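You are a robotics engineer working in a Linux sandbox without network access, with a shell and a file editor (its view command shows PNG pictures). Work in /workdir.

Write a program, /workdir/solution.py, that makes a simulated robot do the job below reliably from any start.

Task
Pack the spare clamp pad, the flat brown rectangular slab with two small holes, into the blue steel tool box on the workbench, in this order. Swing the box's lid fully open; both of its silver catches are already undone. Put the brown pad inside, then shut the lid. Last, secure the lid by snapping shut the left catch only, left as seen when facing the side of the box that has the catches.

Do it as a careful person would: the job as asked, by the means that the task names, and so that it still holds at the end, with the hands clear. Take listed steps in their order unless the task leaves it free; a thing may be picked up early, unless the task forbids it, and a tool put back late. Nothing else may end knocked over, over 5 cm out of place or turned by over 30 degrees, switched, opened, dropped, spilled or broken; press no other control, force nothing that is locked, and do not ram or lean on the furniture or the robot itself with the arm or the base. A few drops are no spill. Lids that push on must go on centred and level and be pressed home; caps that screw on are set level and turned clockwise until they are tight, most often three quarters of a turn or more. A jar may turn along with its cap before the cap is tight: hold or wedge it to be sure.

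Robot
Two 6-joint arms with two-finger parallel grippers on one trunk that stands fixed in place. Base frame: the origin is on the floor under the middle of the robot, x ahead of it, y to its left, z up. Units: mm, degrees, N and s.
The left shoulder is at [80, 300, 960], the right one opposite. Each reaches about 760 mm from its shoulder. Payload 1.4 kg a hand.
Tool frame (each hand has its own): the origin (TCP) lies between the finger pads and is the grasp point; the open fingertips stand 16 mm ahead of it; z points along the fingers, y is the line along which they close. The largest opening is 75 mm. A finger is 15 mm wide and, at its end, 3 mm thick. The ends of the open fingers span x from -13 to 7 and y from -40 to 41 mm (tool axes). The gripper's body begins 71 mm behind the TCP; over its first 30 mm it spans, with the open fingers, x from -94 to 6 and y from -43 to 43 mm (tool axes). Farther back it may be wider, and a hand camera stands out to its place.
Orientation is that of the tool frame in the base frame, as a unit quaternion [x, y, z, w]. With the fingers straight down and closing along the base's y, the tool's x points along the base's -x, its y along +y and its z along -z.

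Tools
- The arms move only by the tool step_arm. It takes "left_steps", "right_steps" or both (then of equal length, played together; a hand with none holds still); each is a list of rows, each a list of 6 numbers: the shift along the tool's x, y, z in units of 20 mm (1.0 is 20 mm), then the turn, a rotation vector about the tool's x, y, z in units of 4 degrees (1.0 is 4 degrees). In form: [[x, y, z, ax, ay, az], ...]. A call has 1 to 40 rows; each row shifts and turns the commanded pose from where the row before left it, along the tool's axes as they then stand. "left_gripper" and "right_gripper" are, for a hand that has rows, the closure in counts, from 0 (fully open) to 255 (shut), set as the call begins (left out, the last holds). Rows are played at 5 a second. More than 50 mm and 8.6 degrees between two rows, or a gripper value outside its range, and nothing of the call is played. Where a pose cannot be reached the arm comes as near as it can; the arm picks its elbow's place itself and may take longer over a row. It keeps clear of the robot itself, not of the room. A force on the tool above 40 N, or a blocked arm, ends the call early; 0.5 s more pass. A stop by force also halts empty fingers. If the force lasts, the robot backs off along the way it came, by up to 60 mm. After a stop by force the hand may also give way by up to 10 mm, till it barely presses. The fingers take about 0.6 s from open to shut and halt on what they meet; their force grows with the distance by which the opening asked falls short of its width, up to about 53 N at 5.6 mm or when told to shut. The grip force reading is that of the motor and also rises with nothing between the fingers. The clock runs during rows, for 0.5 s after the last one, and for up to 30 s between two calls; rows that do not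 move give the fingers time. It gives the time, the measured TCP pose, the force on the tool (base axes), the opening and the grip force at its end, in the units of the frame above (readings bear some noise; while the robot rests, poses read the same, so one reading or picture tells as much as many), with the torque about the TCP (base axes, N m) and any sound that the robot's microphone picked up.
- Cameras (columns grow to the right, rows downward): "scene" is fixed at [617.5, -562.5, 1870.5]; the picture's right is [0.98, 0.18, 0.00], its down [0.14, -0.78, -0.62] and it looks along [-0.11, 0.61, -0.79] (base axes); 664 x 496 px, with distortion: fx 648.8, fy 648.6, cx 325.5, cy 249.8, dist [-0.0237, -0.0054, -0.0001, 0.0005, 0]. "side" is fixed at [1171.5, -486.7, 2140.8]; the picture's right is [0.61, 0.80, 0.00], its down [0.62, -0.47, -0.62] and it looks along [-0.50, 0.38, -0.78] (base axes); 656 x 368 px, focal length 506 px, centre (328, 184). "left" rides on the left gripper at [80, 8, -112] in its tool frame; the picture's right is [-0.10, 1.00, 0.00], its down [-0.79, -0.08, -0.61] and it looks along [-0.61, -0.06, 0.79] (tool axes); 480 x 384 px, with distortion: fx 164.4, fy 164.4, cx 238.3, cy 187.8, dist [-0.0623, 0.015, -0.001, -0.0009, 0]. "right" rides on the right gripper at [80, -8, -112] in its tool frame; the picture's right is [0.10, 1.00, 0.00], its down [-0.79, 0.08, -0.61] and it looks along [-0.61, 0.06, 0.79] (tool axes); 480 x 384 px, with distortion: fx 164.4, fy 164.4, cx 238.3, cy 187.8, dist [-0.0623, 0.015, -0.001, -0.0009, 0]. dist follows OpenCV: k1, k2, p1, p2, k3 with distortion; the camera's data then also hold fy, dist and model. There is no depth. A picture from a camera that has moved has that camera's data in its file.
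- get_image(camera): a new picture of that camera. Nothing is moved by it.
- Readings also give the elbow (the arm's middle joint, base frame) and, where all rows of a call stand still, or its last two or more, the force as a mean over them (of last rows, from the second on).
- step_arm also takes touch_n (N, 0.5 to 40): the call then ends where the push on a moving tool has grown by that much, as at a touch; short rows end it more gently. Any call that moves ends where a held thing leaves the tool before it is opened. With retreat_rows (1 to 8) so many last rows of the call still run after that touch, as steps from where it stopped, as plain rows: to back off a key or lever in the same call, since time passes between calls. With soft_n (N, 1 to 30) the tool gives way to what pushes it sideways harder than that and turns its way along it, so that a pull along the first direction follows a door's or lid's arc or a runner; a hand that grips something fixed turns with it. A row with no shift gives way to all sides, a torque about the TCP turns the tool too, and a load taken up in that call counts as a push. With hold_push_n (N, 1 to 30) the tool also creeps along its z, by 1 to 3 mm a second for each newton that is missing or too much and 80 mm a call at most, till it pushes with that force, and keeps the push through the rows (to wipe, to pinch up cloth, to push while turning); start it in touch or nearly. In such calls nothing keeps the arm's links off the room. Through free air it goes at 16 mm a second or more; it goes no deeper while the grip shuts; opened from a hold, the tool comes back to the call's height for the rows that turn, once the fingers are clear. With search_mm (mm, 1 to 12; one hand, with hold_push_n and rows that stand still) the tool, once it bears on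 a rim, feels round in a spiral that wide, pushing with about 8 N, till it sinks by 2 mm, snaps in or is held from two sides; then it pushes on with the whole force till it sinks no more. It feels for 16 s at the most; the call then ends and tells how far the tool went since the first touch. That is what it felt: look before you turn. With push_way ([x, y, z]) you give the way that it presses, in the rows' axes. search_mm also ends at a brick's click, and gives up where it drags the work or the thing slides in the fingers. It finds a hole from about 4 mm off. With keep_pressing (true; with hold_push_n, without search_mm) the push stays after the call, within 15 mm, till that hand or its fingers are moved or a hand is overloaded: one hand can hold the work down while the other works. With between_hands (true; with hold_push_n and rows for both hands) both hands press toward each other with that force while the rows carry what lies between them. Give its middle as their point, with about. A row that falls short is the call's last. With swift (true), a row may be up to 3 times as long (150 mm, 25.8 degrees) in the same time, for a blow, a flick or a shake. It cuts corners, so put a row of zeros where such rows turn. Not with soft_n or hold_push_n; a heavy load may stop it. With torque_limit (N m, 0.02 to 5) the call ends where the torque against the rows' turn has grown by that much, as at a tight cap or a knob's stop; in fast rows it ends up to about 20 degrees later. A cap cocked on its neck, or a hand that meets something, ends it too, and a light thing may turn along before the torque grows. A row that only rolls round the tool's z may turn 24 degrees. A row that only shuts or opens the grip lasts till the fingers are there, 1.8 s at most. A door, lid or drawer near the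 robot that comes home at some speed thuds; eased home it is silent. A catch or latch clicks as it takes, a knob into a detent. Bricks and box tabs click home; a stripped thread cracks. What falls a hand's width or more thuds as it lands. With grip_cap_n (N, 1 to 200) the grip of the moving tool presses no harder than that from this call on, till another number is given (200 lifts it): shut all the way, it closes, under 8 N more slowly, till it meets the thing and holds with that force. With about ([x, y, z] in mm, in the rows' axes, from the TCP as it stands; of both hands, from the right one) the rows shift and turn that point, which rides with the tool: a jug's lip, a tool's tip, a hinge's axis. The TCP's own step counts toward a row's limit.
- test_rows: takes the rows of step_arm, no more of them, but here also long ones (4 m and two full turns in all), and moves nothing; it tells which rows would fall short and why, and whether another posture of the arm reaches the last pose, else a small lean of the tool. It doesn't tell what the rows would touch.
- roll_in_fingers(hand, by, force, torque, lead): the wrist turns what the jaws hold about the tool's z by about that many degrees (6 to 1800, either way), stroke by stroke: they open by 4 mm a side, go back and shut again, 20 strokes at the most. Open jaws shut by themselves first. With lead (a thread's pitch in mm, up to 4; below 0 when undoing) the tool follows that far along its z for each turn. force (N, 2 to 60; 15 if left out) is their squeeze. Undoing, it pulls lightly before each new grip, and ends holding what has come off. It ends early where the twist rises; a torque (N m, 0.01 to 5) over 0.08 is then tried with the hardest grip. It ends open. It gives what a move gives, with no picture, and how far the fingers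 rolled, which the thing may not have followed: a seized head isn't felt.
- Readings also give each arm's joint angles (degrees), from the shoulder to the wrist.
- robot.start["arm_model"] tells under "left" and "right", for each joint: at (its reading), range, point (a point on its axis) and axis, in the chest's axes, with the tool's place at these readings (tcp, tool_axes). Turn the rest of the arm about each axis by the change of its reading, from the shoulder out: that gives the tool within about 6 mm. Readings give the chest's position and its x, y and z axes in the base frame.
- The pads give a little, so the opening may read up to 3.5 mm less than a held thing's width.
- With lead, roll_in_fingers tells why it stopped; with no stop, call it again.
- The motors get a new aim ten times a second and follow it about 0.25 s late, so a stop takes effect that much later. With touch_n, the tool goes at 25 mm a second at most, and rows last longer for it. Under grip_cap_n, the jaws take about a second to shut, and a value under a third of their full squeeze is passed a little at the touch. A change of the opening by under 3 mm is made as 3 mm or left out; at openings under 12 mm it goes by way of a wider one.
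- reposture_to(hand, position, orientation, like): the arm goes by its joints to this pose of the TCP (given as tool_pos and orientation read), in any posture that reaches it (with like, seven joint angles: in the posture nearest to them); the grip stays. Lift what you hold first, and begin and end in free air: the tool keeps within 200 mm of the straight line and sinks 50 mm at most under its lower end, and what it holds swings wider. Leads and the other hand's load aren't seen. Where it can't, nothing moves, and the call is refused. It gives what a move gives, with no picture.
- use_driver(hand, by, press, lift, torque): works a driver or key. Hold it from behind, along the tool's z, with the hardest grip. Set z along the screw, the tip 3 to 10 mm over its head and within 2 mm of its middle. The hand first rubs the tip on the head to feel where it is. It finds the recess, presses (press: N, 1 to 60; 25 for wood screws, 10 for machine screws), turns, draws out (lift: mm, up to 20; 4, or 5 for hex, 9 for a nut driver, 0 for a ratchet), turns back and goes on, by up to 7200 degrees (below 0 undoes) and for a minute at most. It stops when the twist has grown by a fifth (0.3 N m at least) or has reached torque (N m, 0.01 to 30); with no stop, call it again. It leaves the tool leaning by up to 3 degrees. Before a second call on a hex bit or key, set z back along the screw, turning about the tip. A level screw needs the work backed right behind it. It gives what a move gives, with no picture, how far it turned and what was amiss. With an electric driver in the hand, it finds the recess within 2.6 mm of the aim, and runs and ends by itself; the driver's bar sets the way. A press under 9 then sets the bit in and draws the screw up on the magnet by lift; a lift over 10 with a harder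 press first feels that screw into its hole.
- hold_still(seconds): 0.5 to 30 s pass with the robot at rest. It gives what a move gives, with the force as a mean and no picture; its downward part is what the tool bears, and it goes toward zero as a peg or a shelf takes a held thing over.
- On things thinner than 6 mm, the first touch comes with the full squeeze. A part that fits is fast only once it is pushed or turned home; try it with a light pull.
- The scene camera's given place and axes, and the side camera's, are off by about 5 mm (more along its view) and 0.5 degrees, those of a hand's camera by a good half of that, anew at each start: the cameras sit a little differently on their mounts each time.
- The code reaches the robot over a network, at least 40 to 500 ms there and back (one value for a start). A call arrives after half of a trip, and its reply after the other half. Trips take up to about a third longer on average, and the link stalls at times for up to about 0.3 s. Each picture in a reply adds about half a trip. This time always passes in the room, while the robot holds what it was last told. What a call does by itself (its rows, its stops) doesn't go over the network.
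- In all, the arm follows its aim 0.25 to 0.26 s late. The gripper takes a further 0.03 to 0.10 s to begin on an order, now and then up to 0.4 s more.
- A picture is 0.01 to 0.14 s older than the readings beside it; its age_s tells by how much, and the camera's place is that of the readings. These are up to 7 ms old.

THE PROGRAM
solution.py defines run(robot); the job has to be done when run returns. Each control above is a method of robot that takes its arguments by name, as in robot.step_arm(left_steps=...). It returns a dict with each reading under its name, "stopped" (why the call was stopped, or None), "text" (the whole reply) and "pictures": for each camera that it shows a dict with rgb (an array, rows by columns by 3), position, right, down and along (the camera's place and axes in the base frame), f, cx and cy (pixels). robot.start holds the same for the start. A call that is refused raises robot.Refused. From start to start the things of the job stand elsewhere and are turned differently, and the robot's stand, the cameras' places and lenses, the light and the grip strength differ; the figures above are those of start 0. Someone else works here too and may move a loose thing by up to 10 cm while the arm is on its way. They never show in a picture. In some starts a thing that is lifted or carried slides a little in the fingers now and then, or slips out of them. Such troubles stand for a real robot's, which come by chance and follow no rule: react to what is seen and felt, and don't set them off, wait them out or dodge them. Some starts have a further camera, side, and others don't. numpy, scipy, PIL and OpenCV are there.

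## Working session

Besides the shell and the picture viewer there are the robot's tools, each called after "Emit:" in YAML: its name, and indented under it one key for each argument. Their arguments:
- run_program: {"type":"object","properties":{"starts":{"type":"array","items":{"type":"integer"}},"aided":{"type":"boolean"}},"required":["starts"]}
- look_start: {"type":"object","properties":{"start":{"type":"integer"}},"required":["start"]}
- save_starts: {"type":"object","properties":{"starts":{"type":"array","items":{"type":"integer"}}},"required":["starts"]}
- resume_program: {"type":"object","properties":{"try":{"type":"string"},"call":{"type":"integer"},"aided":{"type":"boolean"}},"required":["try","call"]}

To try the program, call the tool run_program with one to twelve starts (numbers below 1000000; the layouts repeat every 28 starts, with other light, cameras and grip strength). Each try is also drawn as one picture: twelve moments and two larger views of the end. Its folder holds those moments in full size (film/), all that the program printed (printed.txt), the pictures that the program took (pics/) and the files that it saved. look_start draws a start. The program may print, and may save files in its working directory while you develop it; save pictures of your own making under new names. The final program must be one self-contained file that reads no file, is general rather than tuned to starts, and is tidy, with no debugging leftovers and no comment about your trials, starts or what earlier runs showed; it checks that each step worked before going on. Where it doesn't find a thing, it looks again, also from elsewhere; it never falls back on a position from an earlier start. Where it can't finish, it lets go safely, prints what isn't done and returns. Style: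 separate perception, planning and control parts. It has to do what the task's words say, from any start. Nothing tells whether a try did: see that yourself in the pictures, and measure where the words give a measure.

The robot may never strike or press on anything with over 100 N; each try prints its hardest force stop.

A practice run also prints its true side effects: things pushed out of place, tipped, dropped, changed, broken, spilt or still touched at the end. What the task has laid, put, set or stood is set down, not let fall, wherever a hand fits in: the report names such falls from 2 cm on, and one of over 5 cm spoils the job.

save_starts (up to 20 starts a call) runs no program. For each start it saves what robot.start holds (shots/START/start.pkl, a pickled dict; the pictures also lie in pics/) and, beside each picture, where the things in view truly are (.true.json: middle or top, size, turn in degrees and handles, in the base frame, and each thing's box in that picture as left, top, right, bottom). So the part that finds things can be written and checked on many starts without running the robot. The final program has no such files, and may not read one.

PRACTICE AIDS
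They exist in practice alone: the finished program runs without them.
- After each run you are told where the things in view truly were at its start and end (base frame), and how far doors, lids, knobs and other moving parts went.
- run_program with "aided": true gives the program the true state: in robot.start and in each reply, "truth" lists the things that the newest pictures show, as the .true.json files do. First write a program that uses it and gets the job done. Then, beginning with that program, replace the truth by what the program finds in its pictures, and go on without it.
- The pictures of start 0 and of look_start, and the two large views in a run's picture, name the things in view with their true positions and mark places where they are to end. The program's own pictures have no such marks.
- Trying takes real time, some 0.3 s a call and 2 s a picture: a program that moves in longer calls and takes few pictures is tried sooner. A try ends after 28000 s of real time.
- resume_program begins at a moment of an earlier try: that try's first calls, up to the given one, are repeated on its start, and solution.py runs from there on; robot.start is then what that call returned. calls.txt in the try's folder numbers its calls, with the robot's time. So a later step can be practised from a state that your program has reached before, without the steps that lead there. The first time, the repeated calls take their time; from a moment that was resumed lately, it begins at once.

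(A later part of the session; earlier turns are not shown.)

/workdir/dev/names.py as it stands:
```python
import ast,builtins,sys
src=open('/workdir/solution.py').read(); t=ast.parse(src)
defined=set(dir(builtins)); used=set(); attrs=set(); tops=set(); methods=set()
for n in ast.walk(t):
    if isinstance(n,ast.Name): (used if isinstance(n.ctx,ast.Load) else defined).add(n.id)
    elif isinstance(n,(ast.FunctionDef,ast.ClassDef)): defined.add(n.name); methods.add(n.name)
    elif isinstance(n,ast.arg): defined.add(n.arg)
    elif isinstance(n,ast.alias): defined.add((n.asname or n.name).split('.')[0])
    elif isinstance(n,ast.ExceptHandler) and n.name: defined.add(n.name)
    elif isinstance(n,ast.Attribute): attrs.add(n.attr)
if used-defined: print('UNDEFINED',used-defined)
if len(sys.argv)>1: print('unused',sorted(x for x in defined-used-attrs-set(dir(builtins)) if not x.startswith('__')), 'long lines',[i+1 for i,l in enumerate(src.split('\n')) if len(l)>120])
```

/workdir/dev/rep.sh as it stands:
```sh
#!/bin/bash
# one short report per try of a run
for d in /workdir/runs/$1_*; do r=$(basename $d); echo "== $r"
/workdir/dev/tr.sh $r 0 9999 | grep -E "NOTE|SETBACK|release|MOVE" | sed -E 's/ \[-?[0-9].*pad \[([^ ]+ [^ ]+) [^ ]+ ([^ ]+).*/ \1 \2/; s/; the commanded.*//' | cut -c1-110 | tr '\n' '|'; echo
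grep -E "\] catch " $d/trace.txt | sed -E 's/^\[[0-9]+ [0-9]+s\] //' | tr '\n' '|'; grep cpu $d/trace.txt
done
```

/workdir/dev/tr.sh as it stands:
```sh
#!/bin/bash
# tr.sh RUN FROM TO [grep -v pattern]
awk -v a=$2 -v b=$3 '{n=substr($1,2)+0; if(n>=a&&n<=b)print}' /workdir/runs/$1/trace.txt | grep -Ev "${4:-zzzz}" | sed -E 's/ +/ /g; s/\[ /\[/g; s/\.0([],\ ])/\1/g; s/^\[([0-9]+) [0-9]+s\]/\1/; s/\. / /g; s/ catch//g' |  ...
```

Emit:
run_program:
  starts: [80,108,136,90,88,118]

```text
start 80: the program ran to its end; ended at 392 s after 185 calls; force stops 0; side effects: none; picture: runs/020_start80/film.png
truly, at the start (base frame, mm): tool box lid middle [655.0, 6.0, 1061.0], turned to -0.0 degrees (shut 0.0, open 100.0); spare clamp pad middle [539.0, -120.0, 909.0], turned -164.0 degrees; tool box middle [655.0, 0.0, 972.0], turned -1.0 degrees; tool box left catch middle [512.0, -100.0, 1005.0], turned to 79.8 degrees (shut 0.0, open 80.0); washer middle [540.0, -410.0, 901.0], turned -90.0 degrees; washer middle [540.0, -445.0, 901.0], turned -90.0 degrees; washer middle [575.0, -410.0, 901.0], turned -90.0 degrees; washer middle [575.0, -445.0, 901.0], turned -90.0 degrees; washer middle [540.0, -480.0, 901.0], turned -90.0 degrees; right workbench drawer middle [648.0, -299.0, 778.0], slid to 0.0 (shut 0.0, open 415.0); marker pen middle [670.0, 350.0, 909.0], turned -82.0 degrees; left workbench drawer middle [648.0, 359.0, 778.0], slid to 0.0 (shut 0.0, open 415.0); parts scale tare button middle [574.0, 575.0, 919.0], slid to -0.0 (shut 0.0, open 2.0); bolt middle [720.0, -410.0, 909.0], turned -98.0 degrees; bolt middle [752.0, -410.0, 909.0], turned -92.0 degrees; sponge middle [780.0, 230.0, 916.0]
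truly, at the end (base frame, mm): tool box lid middle [655.0, -11.0, 1051.0], turned to -0.0 degrees (shut 0.0, open 100.0); spare clamp pad middle [641.0, -7.0, 912.0], turned -164.0 degrees; tool box middle [655.0, -7.0, 962.0], turned -1.0 degrees; tool box left catch middle [532.0, -111.0, 1019.0], turned to 0.0 degrees (shut 0.0, open 80.0); washer middle [540.0, -410.0, 901.0], turned -90.0 degrees; washer middle [540.0, -445.0, 901.0], turned -90.0 degrees; washer middle [540.0, -480.0, 901.0], turned -90.0 degrees; washer middle [575.0, -410.0, 901.0], turned -90.0 degrees; washer middle [575.0, -445.0, 901.0], turned -90.0 degrees; parts scale tare button middle [574.0, 575.0, 919.0], slid to -0.0 (shut 0.0, open 2.0); marker pen middle [670.0, 350.0, 909.0], turned -82.0 degrees; measuring jug middle [700.0, -570.0, 972.0], turned 110.0 degrees; bolt middle [720.0, -410.0, 909.0], turned -98.0 degrees; parts scale middle [660.0, 630.0, 909.0], turned -90.0 degrees; left workbench drawer middle [648.0, 359.0, 778.0], slid to 0.0 (shut 0.0, open 415.0)
truly, parts that move: tool box lid turns from 0 (shut) to 100 (open) degrees: -0 at the start, -0 to 100 on the way, -0 at the end; tool box left catch turns from 0 (shut) to 80 (open) degrees: 79.8 at the start, -0 to 80 on the way, 0 at the end; right workbench drawer slides from 0 (shut) to 415 (open) mm: 0 at the start, 0 to 0 on the way, 0 at the end; left workbench drawer slides from 0 (shut) to 415 (open) mm: 0 at the start, 0 to 0 on the way, 0 at the end; parts scale tare button slides from 0 (shut) to 2 (open) mm: -0 at the start, -0 to -0 on the way, -0 at the end; tool box right catch turns from 0 (shut) to 80 (open) degrees: 80 at the start, 80 to 80 on the way, 80 at the end
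Done.

start 108: the program ran to its end; ended at 454 s after 180 calls; force stops 0; side effects: none; picture: runs/020_start108/film.png
truly, at the start (base frame, mm): tool box lid middle [655.0, 6.0, 1061.0], turned to -0.0 degrees (shut 0.0, open 100.0); spare clamp pad middle [539.0, -120.0, 909.0], turned -164.0 degrees; tool box middle [655.0, 0.0, 972.0], turned -1.0 degrees; tool box left catch middle [512.0, -100.0, 1005.0], turned to 79.8 degrees (shut 0.0, open 80.0); washer middle [540.0, -410.0, 901.0], turned -90.0 degrees; washer middle [540.0, -445.0, 901.0], turned -90.0 degrees; washer middle [575.0, -410.0, 901.0], turned -90.0 degrees; washer middle [575.0, -445.0, 901.0], turned -90.0 degrees; washer middle [540.0, -480.0, 901.0], turned -90.0 degrees; right workbench drawer middle [648.0, -299.0, 778.0], slid to 0.0 (shut 0.0, open 415.0); marker pen middle [670.0, 350.0, 909.0], turned -82.0 degrees; left workbench drawer middle [648.0, 359.0, 778.0], slid to 0.0 (shut 0.0, open 415.0); parts scale tare button middle [574.0, 575.0, 919.0], slid to -0.0 (shut 0.0, open 2.0); bolt middle [720.0, -410.0, 909.0], turned -98.0 degrees; bolt middle [752.0, -410.0, 909.0], turned -92.0 degrees; sponge middle [780.0, 230.0, 916.0]
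truly, at the end (base frame, mm): tool box lid middle [655.0, -11.0, 1051.0], turned to -0.0 degrees (shut 0.0, open 100.0); spare clamp pad middle [647.0, -5.0, 912.0], turned -163.0 degrees; tool box middle [655.0, -7.0, 962.0], turned -1.0 degrees; tool box left catch middle [532.0, -111.0, 1019.0], turned to 0.0 degrees (shut 0.0, open 80.0); washer middle [540.0, -410.0, 901.0], turned -90.0 degrees; washer middle [540.0, -445.0, 901.0], turned -90.0 degrees; washer middle [540.0, -480.0, 901.0], turned -90.0 degrees; washer middle [575.0, -410.0, 901.0], turned -90.0 degrees; washer middle [575.0, -445.0, 901.0], turned -90.0 degrees; parts scale tare button middle [574.0, 575.0, 919.0], slid to -0.0 (shut 0.0, open 2.0); marker pen middle [670.0, 350.0, 909.0], turned -82.0 degrees; measuring jug middle [700.0, -570.0, 972.0], turned 110.0 degrees; bolt middle [720.0, -410.0, 909.0], turned -98.0 degrees; parts scale middle [660.0, 630.0, 909.0], turned -90.0 degrees; left workbench drawer middle [648.0, 359.0, 778.0], slid to 0.0 (shut 0.0, open 415.0)
truly, parts that move: tool box lid turns from 0 (shut) to 100 (open) degrees: -0 at the start, -0 to 100 on the way, -0 at the end; tool box left catch turns from 0 (shut) to 80 (open) degrees: 79.8 at the start, -0 to 80 on the way, 0 at the end; right workbench drawer slides from 0 (shut) to 415 (open) mm: 0 at the start, 0 to 0 on the way, 0 at the end; left workbench drawer slides from 0 (shut) to 415 (open) mm: 0 at the start, 0 to 0 on the way, 0 at the end; parts scale tare button slides from 0 (shut) to 2 (open) mm: -0 at the start, -0 to -0 on the way, -0 at the end; tool box right catch turns from 0 (shut) to 80 (open) degrees: 80 at the start, 80 to 80 on the way, 80 at the end
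Done.

start 136: the program ran to its end; ended at 454 s after 187 calls; force stops 0; side effects: none; picture: runs/020_start136/film.png
truly, at the start (base frame, mm): tool box lid middle [655.0, 6.0, 1061.0], turned to -0.0 degrees (shut 0.0, open 100.0); spare clamp pad middle [539.0, -120.0, 909.0], turned -164.0 degrees; tool box middle [655.0, 0.0, 972.0], turned -1.0 degrees; tool box left catch middle [512.0, -100.0, 1005.0], turned to 79.8 degrees (shut 0.0, open 80.0); washer middle [540.0, -410.0, 901.0], turned -90.0 degrees; washer middle [540.0, -445.0, 901.0], turned -90.0 degrees; washer middle [575.0, -410.0, 901.0], turned -90.0 degrees; washer middle [575.0, -445.0, 901.0], turned -90.0 degrees; washer middle [540.0, -480.0, 901.0], turned -90.0 degrees; right workbench drawer middle [648.0, -299.0, 778.0], slid to 0.0 (shut 0.0, open 415.0); marker pen middle [670.0, 350.0, 909.0], turned -82.0 degrees; left workbench drawer middle [648.0, 359.0, 778.0], slid to 0.0 (shut 0.0, open 415.0); parts scale tare button middle [574.0, 575.0, 919.0], slid to -0.0 (shut 0.0, open 2.0); bolt middle [720.0, -410.0, 909.0], turned -98.0 degrees; bolt middle [752.0, -410.0, 909.0], turned -92.0 degrees; sponge middle [780.0, 230.0, 916.0]
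truly, at the end (base frame, mm): tool box lid middle [655.0, -11.0, 1051.0], turned to -0.0 degrees (shut 0.0, open 100.0); spare clamp pad middle [647.0, -2.0, 912.0], turned -162.0 degrees; tool box middle [655.0, -7.0, 962.0], turned -1.0 degrees; tool box left catch middle [532.0, -111.0, 1019.0], turned to 0.0 degrees (shut 0.0, open 80.0); washer middle [540.0, -410.0, 901.0], turned -90.0 degrees; washer middle [540.0, -445.0, 901.0], turned -90.0 degrees; washer middle [540.0, -480.0, 901.0], turned -90.0 degrees; washer middle [575.0, -410.0, 901.0], turned -90.0 degrees; washer middle [575.0, -445.0, 901.0], turned -90.0 degrees; parts scale tare button middle [574.0, 575.0, 919.0], slid to -0.0 (shut 0.0, open 2.0); marker pen middle [670.0, 350.0, 909.0], turned -82.0 degrees; measuring jug middle [700.0, -570.0, 972.0], turned 110.0 degrees; bolt middle [720.0, -410.0, 909.0], turned -98.0 degrees; parts scale middle [660.0, 630.0, 909.0], turned -90.0 degrees; left workbench drawer middle [648.0, 359.0, 778.0], slid to 0.0 (shut 0.0, open 415.0)
truly, parts that move: tool box lid turns from 0 (shut) to 100 (open) degrees: -0 at the start, -0 to 100 on the way, -0 at the end; tool box left catch turns from 0 (shut) to 80 (open) degrees: 79.8 at the start, -0 to 80 on the way, 0 at the end; right workbench drawer slides from 0 (shut) to 415 (open) mm: 0 at the start, 0 to 0 on the way, 0 at the end; left workbench drawer slides from 0 (shut) to 415 (open) mm: 0 at the start, 0 to 0 on the way, 0 at the end; parts scale tare button slides from 0 (shut) to 2 (open) mm: -0 at the start, -0 to -0 on the way, -0 at the end; tool box right catch turns from 0 (shut) to 80 (open) degrees: 80 at the start, 80 to 80 on the way, 80 at the end
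Done.

start 90: the program ran to its end; ended at 342 s after 149 calls; force stops 0; side effects: none; picture: runs/020_start90/film.png
truly, at the start (base frame, mm): tool box lid middle [704.0, 1.0, 1060.0], turned to -0.0 degrees (shut 0.0, open 100.0); spare clamp pad middle [567.0, -161.0, 909.0], turned 47.0 degrees; tool box middle [704.0, -4.0, 971.0], turned -1.0 degrees; tool box left catch middle [562.0, -106.0, 1003.0], turned to 80.0 degrees (shut 0.0, open 80.0); washer middle [590.0, -410.0, 901.0], turned -90.0 degrees; washer middle [590.0, -445.0, 901.0], turned -90.0 degrees; washer middle [625.0, -410.0, 901.0], turned -90.0 degrees; washer middle [590.0, -480.0, 901.0], turned -90.0 degrees; washer middle [625.0, -445.0, 901.0], turned -90.0 degrees; right workbench drawer middle [698.0, -299.0, 778.0], slid to 0.0 (shut 0.0, open 415.0); left workbench drawer middle [698.0, 359.0, 778.0], slid to 0.0 (shut 0.0, open 415.0); marker pen middle [720.0, 350.0, 909.0], turned -82.0 degrees; parts scale tare button middle [624.0, 575.0, 919.0], slid to -0.0 (shut 0.0, open 2.0); bolt middle [770.0, -410.0, 909.0], turned -98.0 degrees; bolt middle [802.0, -410.0, 909.0], turned -92.0 degrees; sponge middle [830.0, 230.0, 916.0]
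truly, at the end (base frame, mm): tool box lid middle [704.0, -14.0, 1051.0], turned to -0.0 degrees (shut 0.0, open 100.0); spare clamp pad middle [670.0, -20.0, 912.0], turned 17.0 degrees; tool box middle [704.0, -11.0, 962.0], turned -1.0 degrees; tool box left catch middle [582.0, -115.0, 1019.0], turned to 0.0 degrees (shut 0.0, open 80.0); washer middle [590.0, -410.0, 901.0], turned -90.0 degrees; washer middle [590.0, -445.0, 901.0], turned -90.0 degrees; washer middle [590.0, -480.0, 901.0], turned -90.0 degrees; washer middle [625.0, -410.0, 901.0], turned -90.0 degrees; washer middle [625.0, -445.0, 901.0], turned -90.0 degrees; parts scale tare button middle [624.0, 575.0, 919.0], slid to -0.0 (shut 0.0, open 2.0); marker pen middle [720.0, 350.0, 909.0], turned -82.0 degrees
truly, parts that move: tool box lid turns from 0 (shut) to 100 (open) degrees: -0 at the start, -0 to 100 on the way, -0 at the end; tool box left catch turns from 0 (shut) to 80 (open) degrees: 80 at the start, -0 to 80 on the way, 0 at the end; right workbench drawer slides from 0 (shut) to 415 (open) mm: 0 at the start, 0 to 0 on the way, 0 at the end; left workbench drawer slides from 0 (shut) to 415 (open) mm: 0 at the start, 0 to 0 on the way, 0 at the end; parts scale tare button slides from 0 (shut) to 2 (open) mm: -0 at the start, -0 to -0 on the way, -0 at the end; tool box right catch turns from 0 (shut) to 80 (open) degrees: 80 at the start, 80 to 80 on the way, 80 at the end
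Done.

start 88: the program ran to its end; ended at 328 s after 118 calls; force stops 0; side effects: none; picture: runs/020_start88/film.png
truly, at the start (base frame, mm): tool box lid middle [604.0, 301.0, 1060.0], turned to -0.0 degrees (shut 0.0, open 100.0); spare clamp pad middle [530.0, 130.0, 909.0], turned -128.0 degrees; tool box middle [604.0, 297.0, 971.0], turned 0.0 degrees; tool box left catch middle [463.0, 193.0, 1002.0], turned to 80.0 degrees (shut 0.0, open 80.0); washer middle [490.0, -180.0, 901.0], turned -90.0 degrees; washer middle [490.0, -145.0, 901.0], turned -90.0 degrees; washer middle [490.0, -110.0, 901.0], turned -90.0 degrees; washer middle [525.0, -145.0, 901.0], turned -90.0 degrees; washer middle [525.0, -110.0, 901.0], turned -90.0 degrees; measuring jug middle [650.0, -270.0, 972.0], turned 110.0 degrees; bolt middle [670.0, -110.0, 909.0], turned -98.0 degrees; right workbench drawer middle [598.0, 1.0, 778.0], slid to 0.0 (shut 0.0, open 415.0); bolt middle [702.0, -110.0, 909.0], turned -92.0 degrees; marker pen middle [620.0, 650.0, 909.0], turned -82.0 degrees
truly, at the end (base frame, mm): tool box lid middle [607.0, 299.0, 1051.0], turned to -0.0 degrees (shut 0.0, open 100.0); spare clamp pad middle [659.0, 302.0, 912.0], turned -173.0 degrees; tool box middle [607.0, 302.0, 962.0], turned 0.0 degrees; tool box left catch middle [487.0, 195.0, 1019.0], turned to 0.0 degrees (shut 0.0, open 80.0); washer middle [490.0, -180.0, 901.0], turned -90.0 degrees; washer middle [490.0, -145.0, 901.0], turned -90.0 degrees; measuring jug middle [650.0, -270.0, 972.0], turned 110.0 degrees; washer middle [525.0, -145.0, 901.0], turned -90.0 degrees; washer middle [490.0, -110.0, 901.0], turned -90.0 degrees; washer middle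 [525.0, -110.0, 901.0], turned -90.0 degrees; marker pen middle [620.0, 650.0, 909.0], turned -82.0 degrees
truly, parts that move: tool box lid turns from 0 (shut) to 100 (open) degrees: -0 at the start, -0 to 100 on the way, -0 at the end; tool box left catch turns from 0 (shut) to 80 (open) degrees: 80 at the start, -0 to 80 on the way, 0 at the end; right workbench drawer slides from 0 (shut) to 415 (open) mm: 0 at the start, 0 to 0 on the way, 0 at the end; left workbench drawer slides from 0 (shut) to 415 (open) mm: 0 at the start, 0 to 0 on the way, 0 at the end; tool box right catch turns from 0 (shut) to 80 (open) degrees: 79.9 at the start, 79.9 to 80 on the way, 80 at the end
Done.

start 118: the program ran to its end; ended at 351 s after 151 calls; force stops 0; side effects: none; picture: runs/020_start118/film.png
truly, at the start (base frame, mm): tool box lid middle [704.0, 1.0, 1060.0], turned to -0.0 degrees (shut 0.0, open 100.0); spare clamp pad middle [567.0, -161.0, 909.0], turned 47.0 degrees; tool box middle [704.0, -4.0, 971.0], turned -1.0 degrees; tool box left catch middle [562.0, -106.0, 1003.0], turned to 80.0 degrees (shut 0.0, open 80.0); washer middle [590.0, -410.0, 901.0], turned -90.0 degrees; washer middle [590.0, -445.0, 901.0], turned -90.0 degrees; washer middle [625.0, -410.0, 901.0], turned -90.0 degrees; washer middle [590.0, -480.0, 901.0], turned -90.0 degrees; washer middle [625.0, -445.0, 901.0], turned -90.0 degrees; right workbench drawer middle [698.0, -299.0, 778.0], slid to 0.0 (shut 0.0, open 415.0); left workbench drawer middle [698.0, 359.0, 778.0], slid to 0.0 (shut 0.0, open 415.0); marker pen middle [720.0, 350.0, 909.0], turned -82.0 degrees; parts scale tare button middle [624.0, 575.0, 919.0], slid to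 -0.0 (shut 0.0, open 2.0); bolt middle [770.0, -410.0, 909.0], turned -98.0 degrees; bolt middle [802.0, -410.0, 909.0], turned -92.0 degrees; sponge middle [830.0, 230.0, 916.0]
truly, at the end (base frame, mm): tool box lid middle [704.0, -14.0, 1051.0], turned to -0.0 degrees (shut 0.0, open 100.0); spare clamp pad middle [668.0, -9.0, 912.0], turned 22.0 degrees; tool box middle [704.0, -11.0, 962.0], turned -1.0 degrees; tool box left catch middle [582.0, -115.0, 1019.0], turned to 0.0 degrees (shut 0.0, open 80.0); washer middle [590.0, -410.0, 901.0], turned -90.0 degrees; washer middle [590.0, -445.0, 901.0], turned -90.0 degrees; washer middle [590.0, -480.0, 901.0], turned -90.0 degrees; washer middle [625.0, -410.0, 901.0], turned -90.0 degrees; washer middle [625.0, -445.0, 901.0], turned -90.0 degrees; parts scale tare button middle [624.0, 575.0, 919.0], slid to -0.0 (shut 0.0, open 2.0); marker pen middle [720.0, 350.0, 909.0], turned -82.0 degrees
truly, parts that move: tool box lid turns from 0 (shut) to 100 (open) degrees: -0 at the start, -0 to 100 on the way, -0 at the end; tool box left catch turns from 0 (shut) to 80 (open) degrees: 80 at the start, -0 to 80 on the way, 0 at the end; right workbench drawer slides from 0 (shut) to 415 (open) mm: 0 at the start, 0 to 0 on the way, 0 at the end; left workbench drawer slides from 0 (shut) to 415 (open) mm: 0 at the start, 0 to 0 on the way, 0 at the end; parts scale tare button slides from 0 (shut) to 2 (open) mm: -0 at the start, -0 to -0 on the way, -0 at the end; tool box right catch turns from 0 (shut) to 80 (open) degrees: 80 at the start, 80 to 80 on the way, 80 at the end
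Done.
```

```bash
cd /workdir && dev/rep.sh 020
```

```text
== 020_start108
41 MOVE nudge right 537.2 -119.2 15.7|53 MOVE nudge right 556.8 -132.7 34|69 MOVE stow right 605.3 -143.1 74.4|83 release 0.24 0.00|100 MOVE stow right 600.6 -196 75.8|123 release 0.19 0.16|
catch right -2.00 0.75 6536|[180 454s] cpu 39.27
== 020_start118
44 MOVE relay right 565.2 -159.7 46.7|55 release -0.37 0.00|71 MOVE stow right 567 -194.8 46.6|90 release 2.13 4.02|123 NOTE None ['heard: thud']|
catch right 2.00 0.41 5034|[151 351s] cpu 36.73
== 020_start136
41 MOVE nudge right 534.5 -114.9 15.7|53 MOVE nudge right 547 -126.2 27.1|69 MOVE stow right 585.5 -137 61.2|85 release 0.23 0.00|105 MOVE stow right 582.1 -188.3 61.5|125 release 1.56 1.56|
catch right 2.00 0.44 5365|[187 454s] cpu 42.26
== 020_start80
41 MOVE nudge right 532.2 -120.3 15.5|54 MOVE nudge right 550.2 -129.7 30.7|75 MOVE stow right 587.5 -143.8 66.3|87 release 0.89 0.00|103 MOVE stow right 585.4 -199.7 66.9|124 release 1.20 0.52|
catch right 2.00 0.37 4422|[185 392s] cpu 42.17
== 020_start88
43 MOVE stow left 525.5 126.5 52.1|58 release 1.55 1.96|
catch right -2.00 0.39 5119|[118 327s] cpu 23.37
== 020_start90
41 MOVE stow right 560.4 -167.4 46.7|52 release 0.90 0.00|71 MOVE stow right 561 -208.8 46.3|92 release 6.33 0.00|
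catch right 2.00 0.42 4829|[149 342s] cpu 34.58
```

```bash
cd /workdir && cat build.sh && ./build.sh final && wc solution.py && grep -n "trace\|DEBUG" solution.py | head
```

```text
#!/bin/bash
# build.sh [final|extra files]
cd /workdir/src
cat [a-e]_*.py z_debug.py > ../dev/sol.py
if [ "$1" = final ]; then cat [a-e]_*.py | grep -v '# DEBUG' > ../solution.py; else cat [a-e]_*.py "$@" z_debug.py > ../solution.py; fi
python3 -m py_compile ../solution.py
python3 ../dev/names.py $1
unused ['_', 'run'] long lines [698, 968]
 1925 10770 92086 solution.py
```

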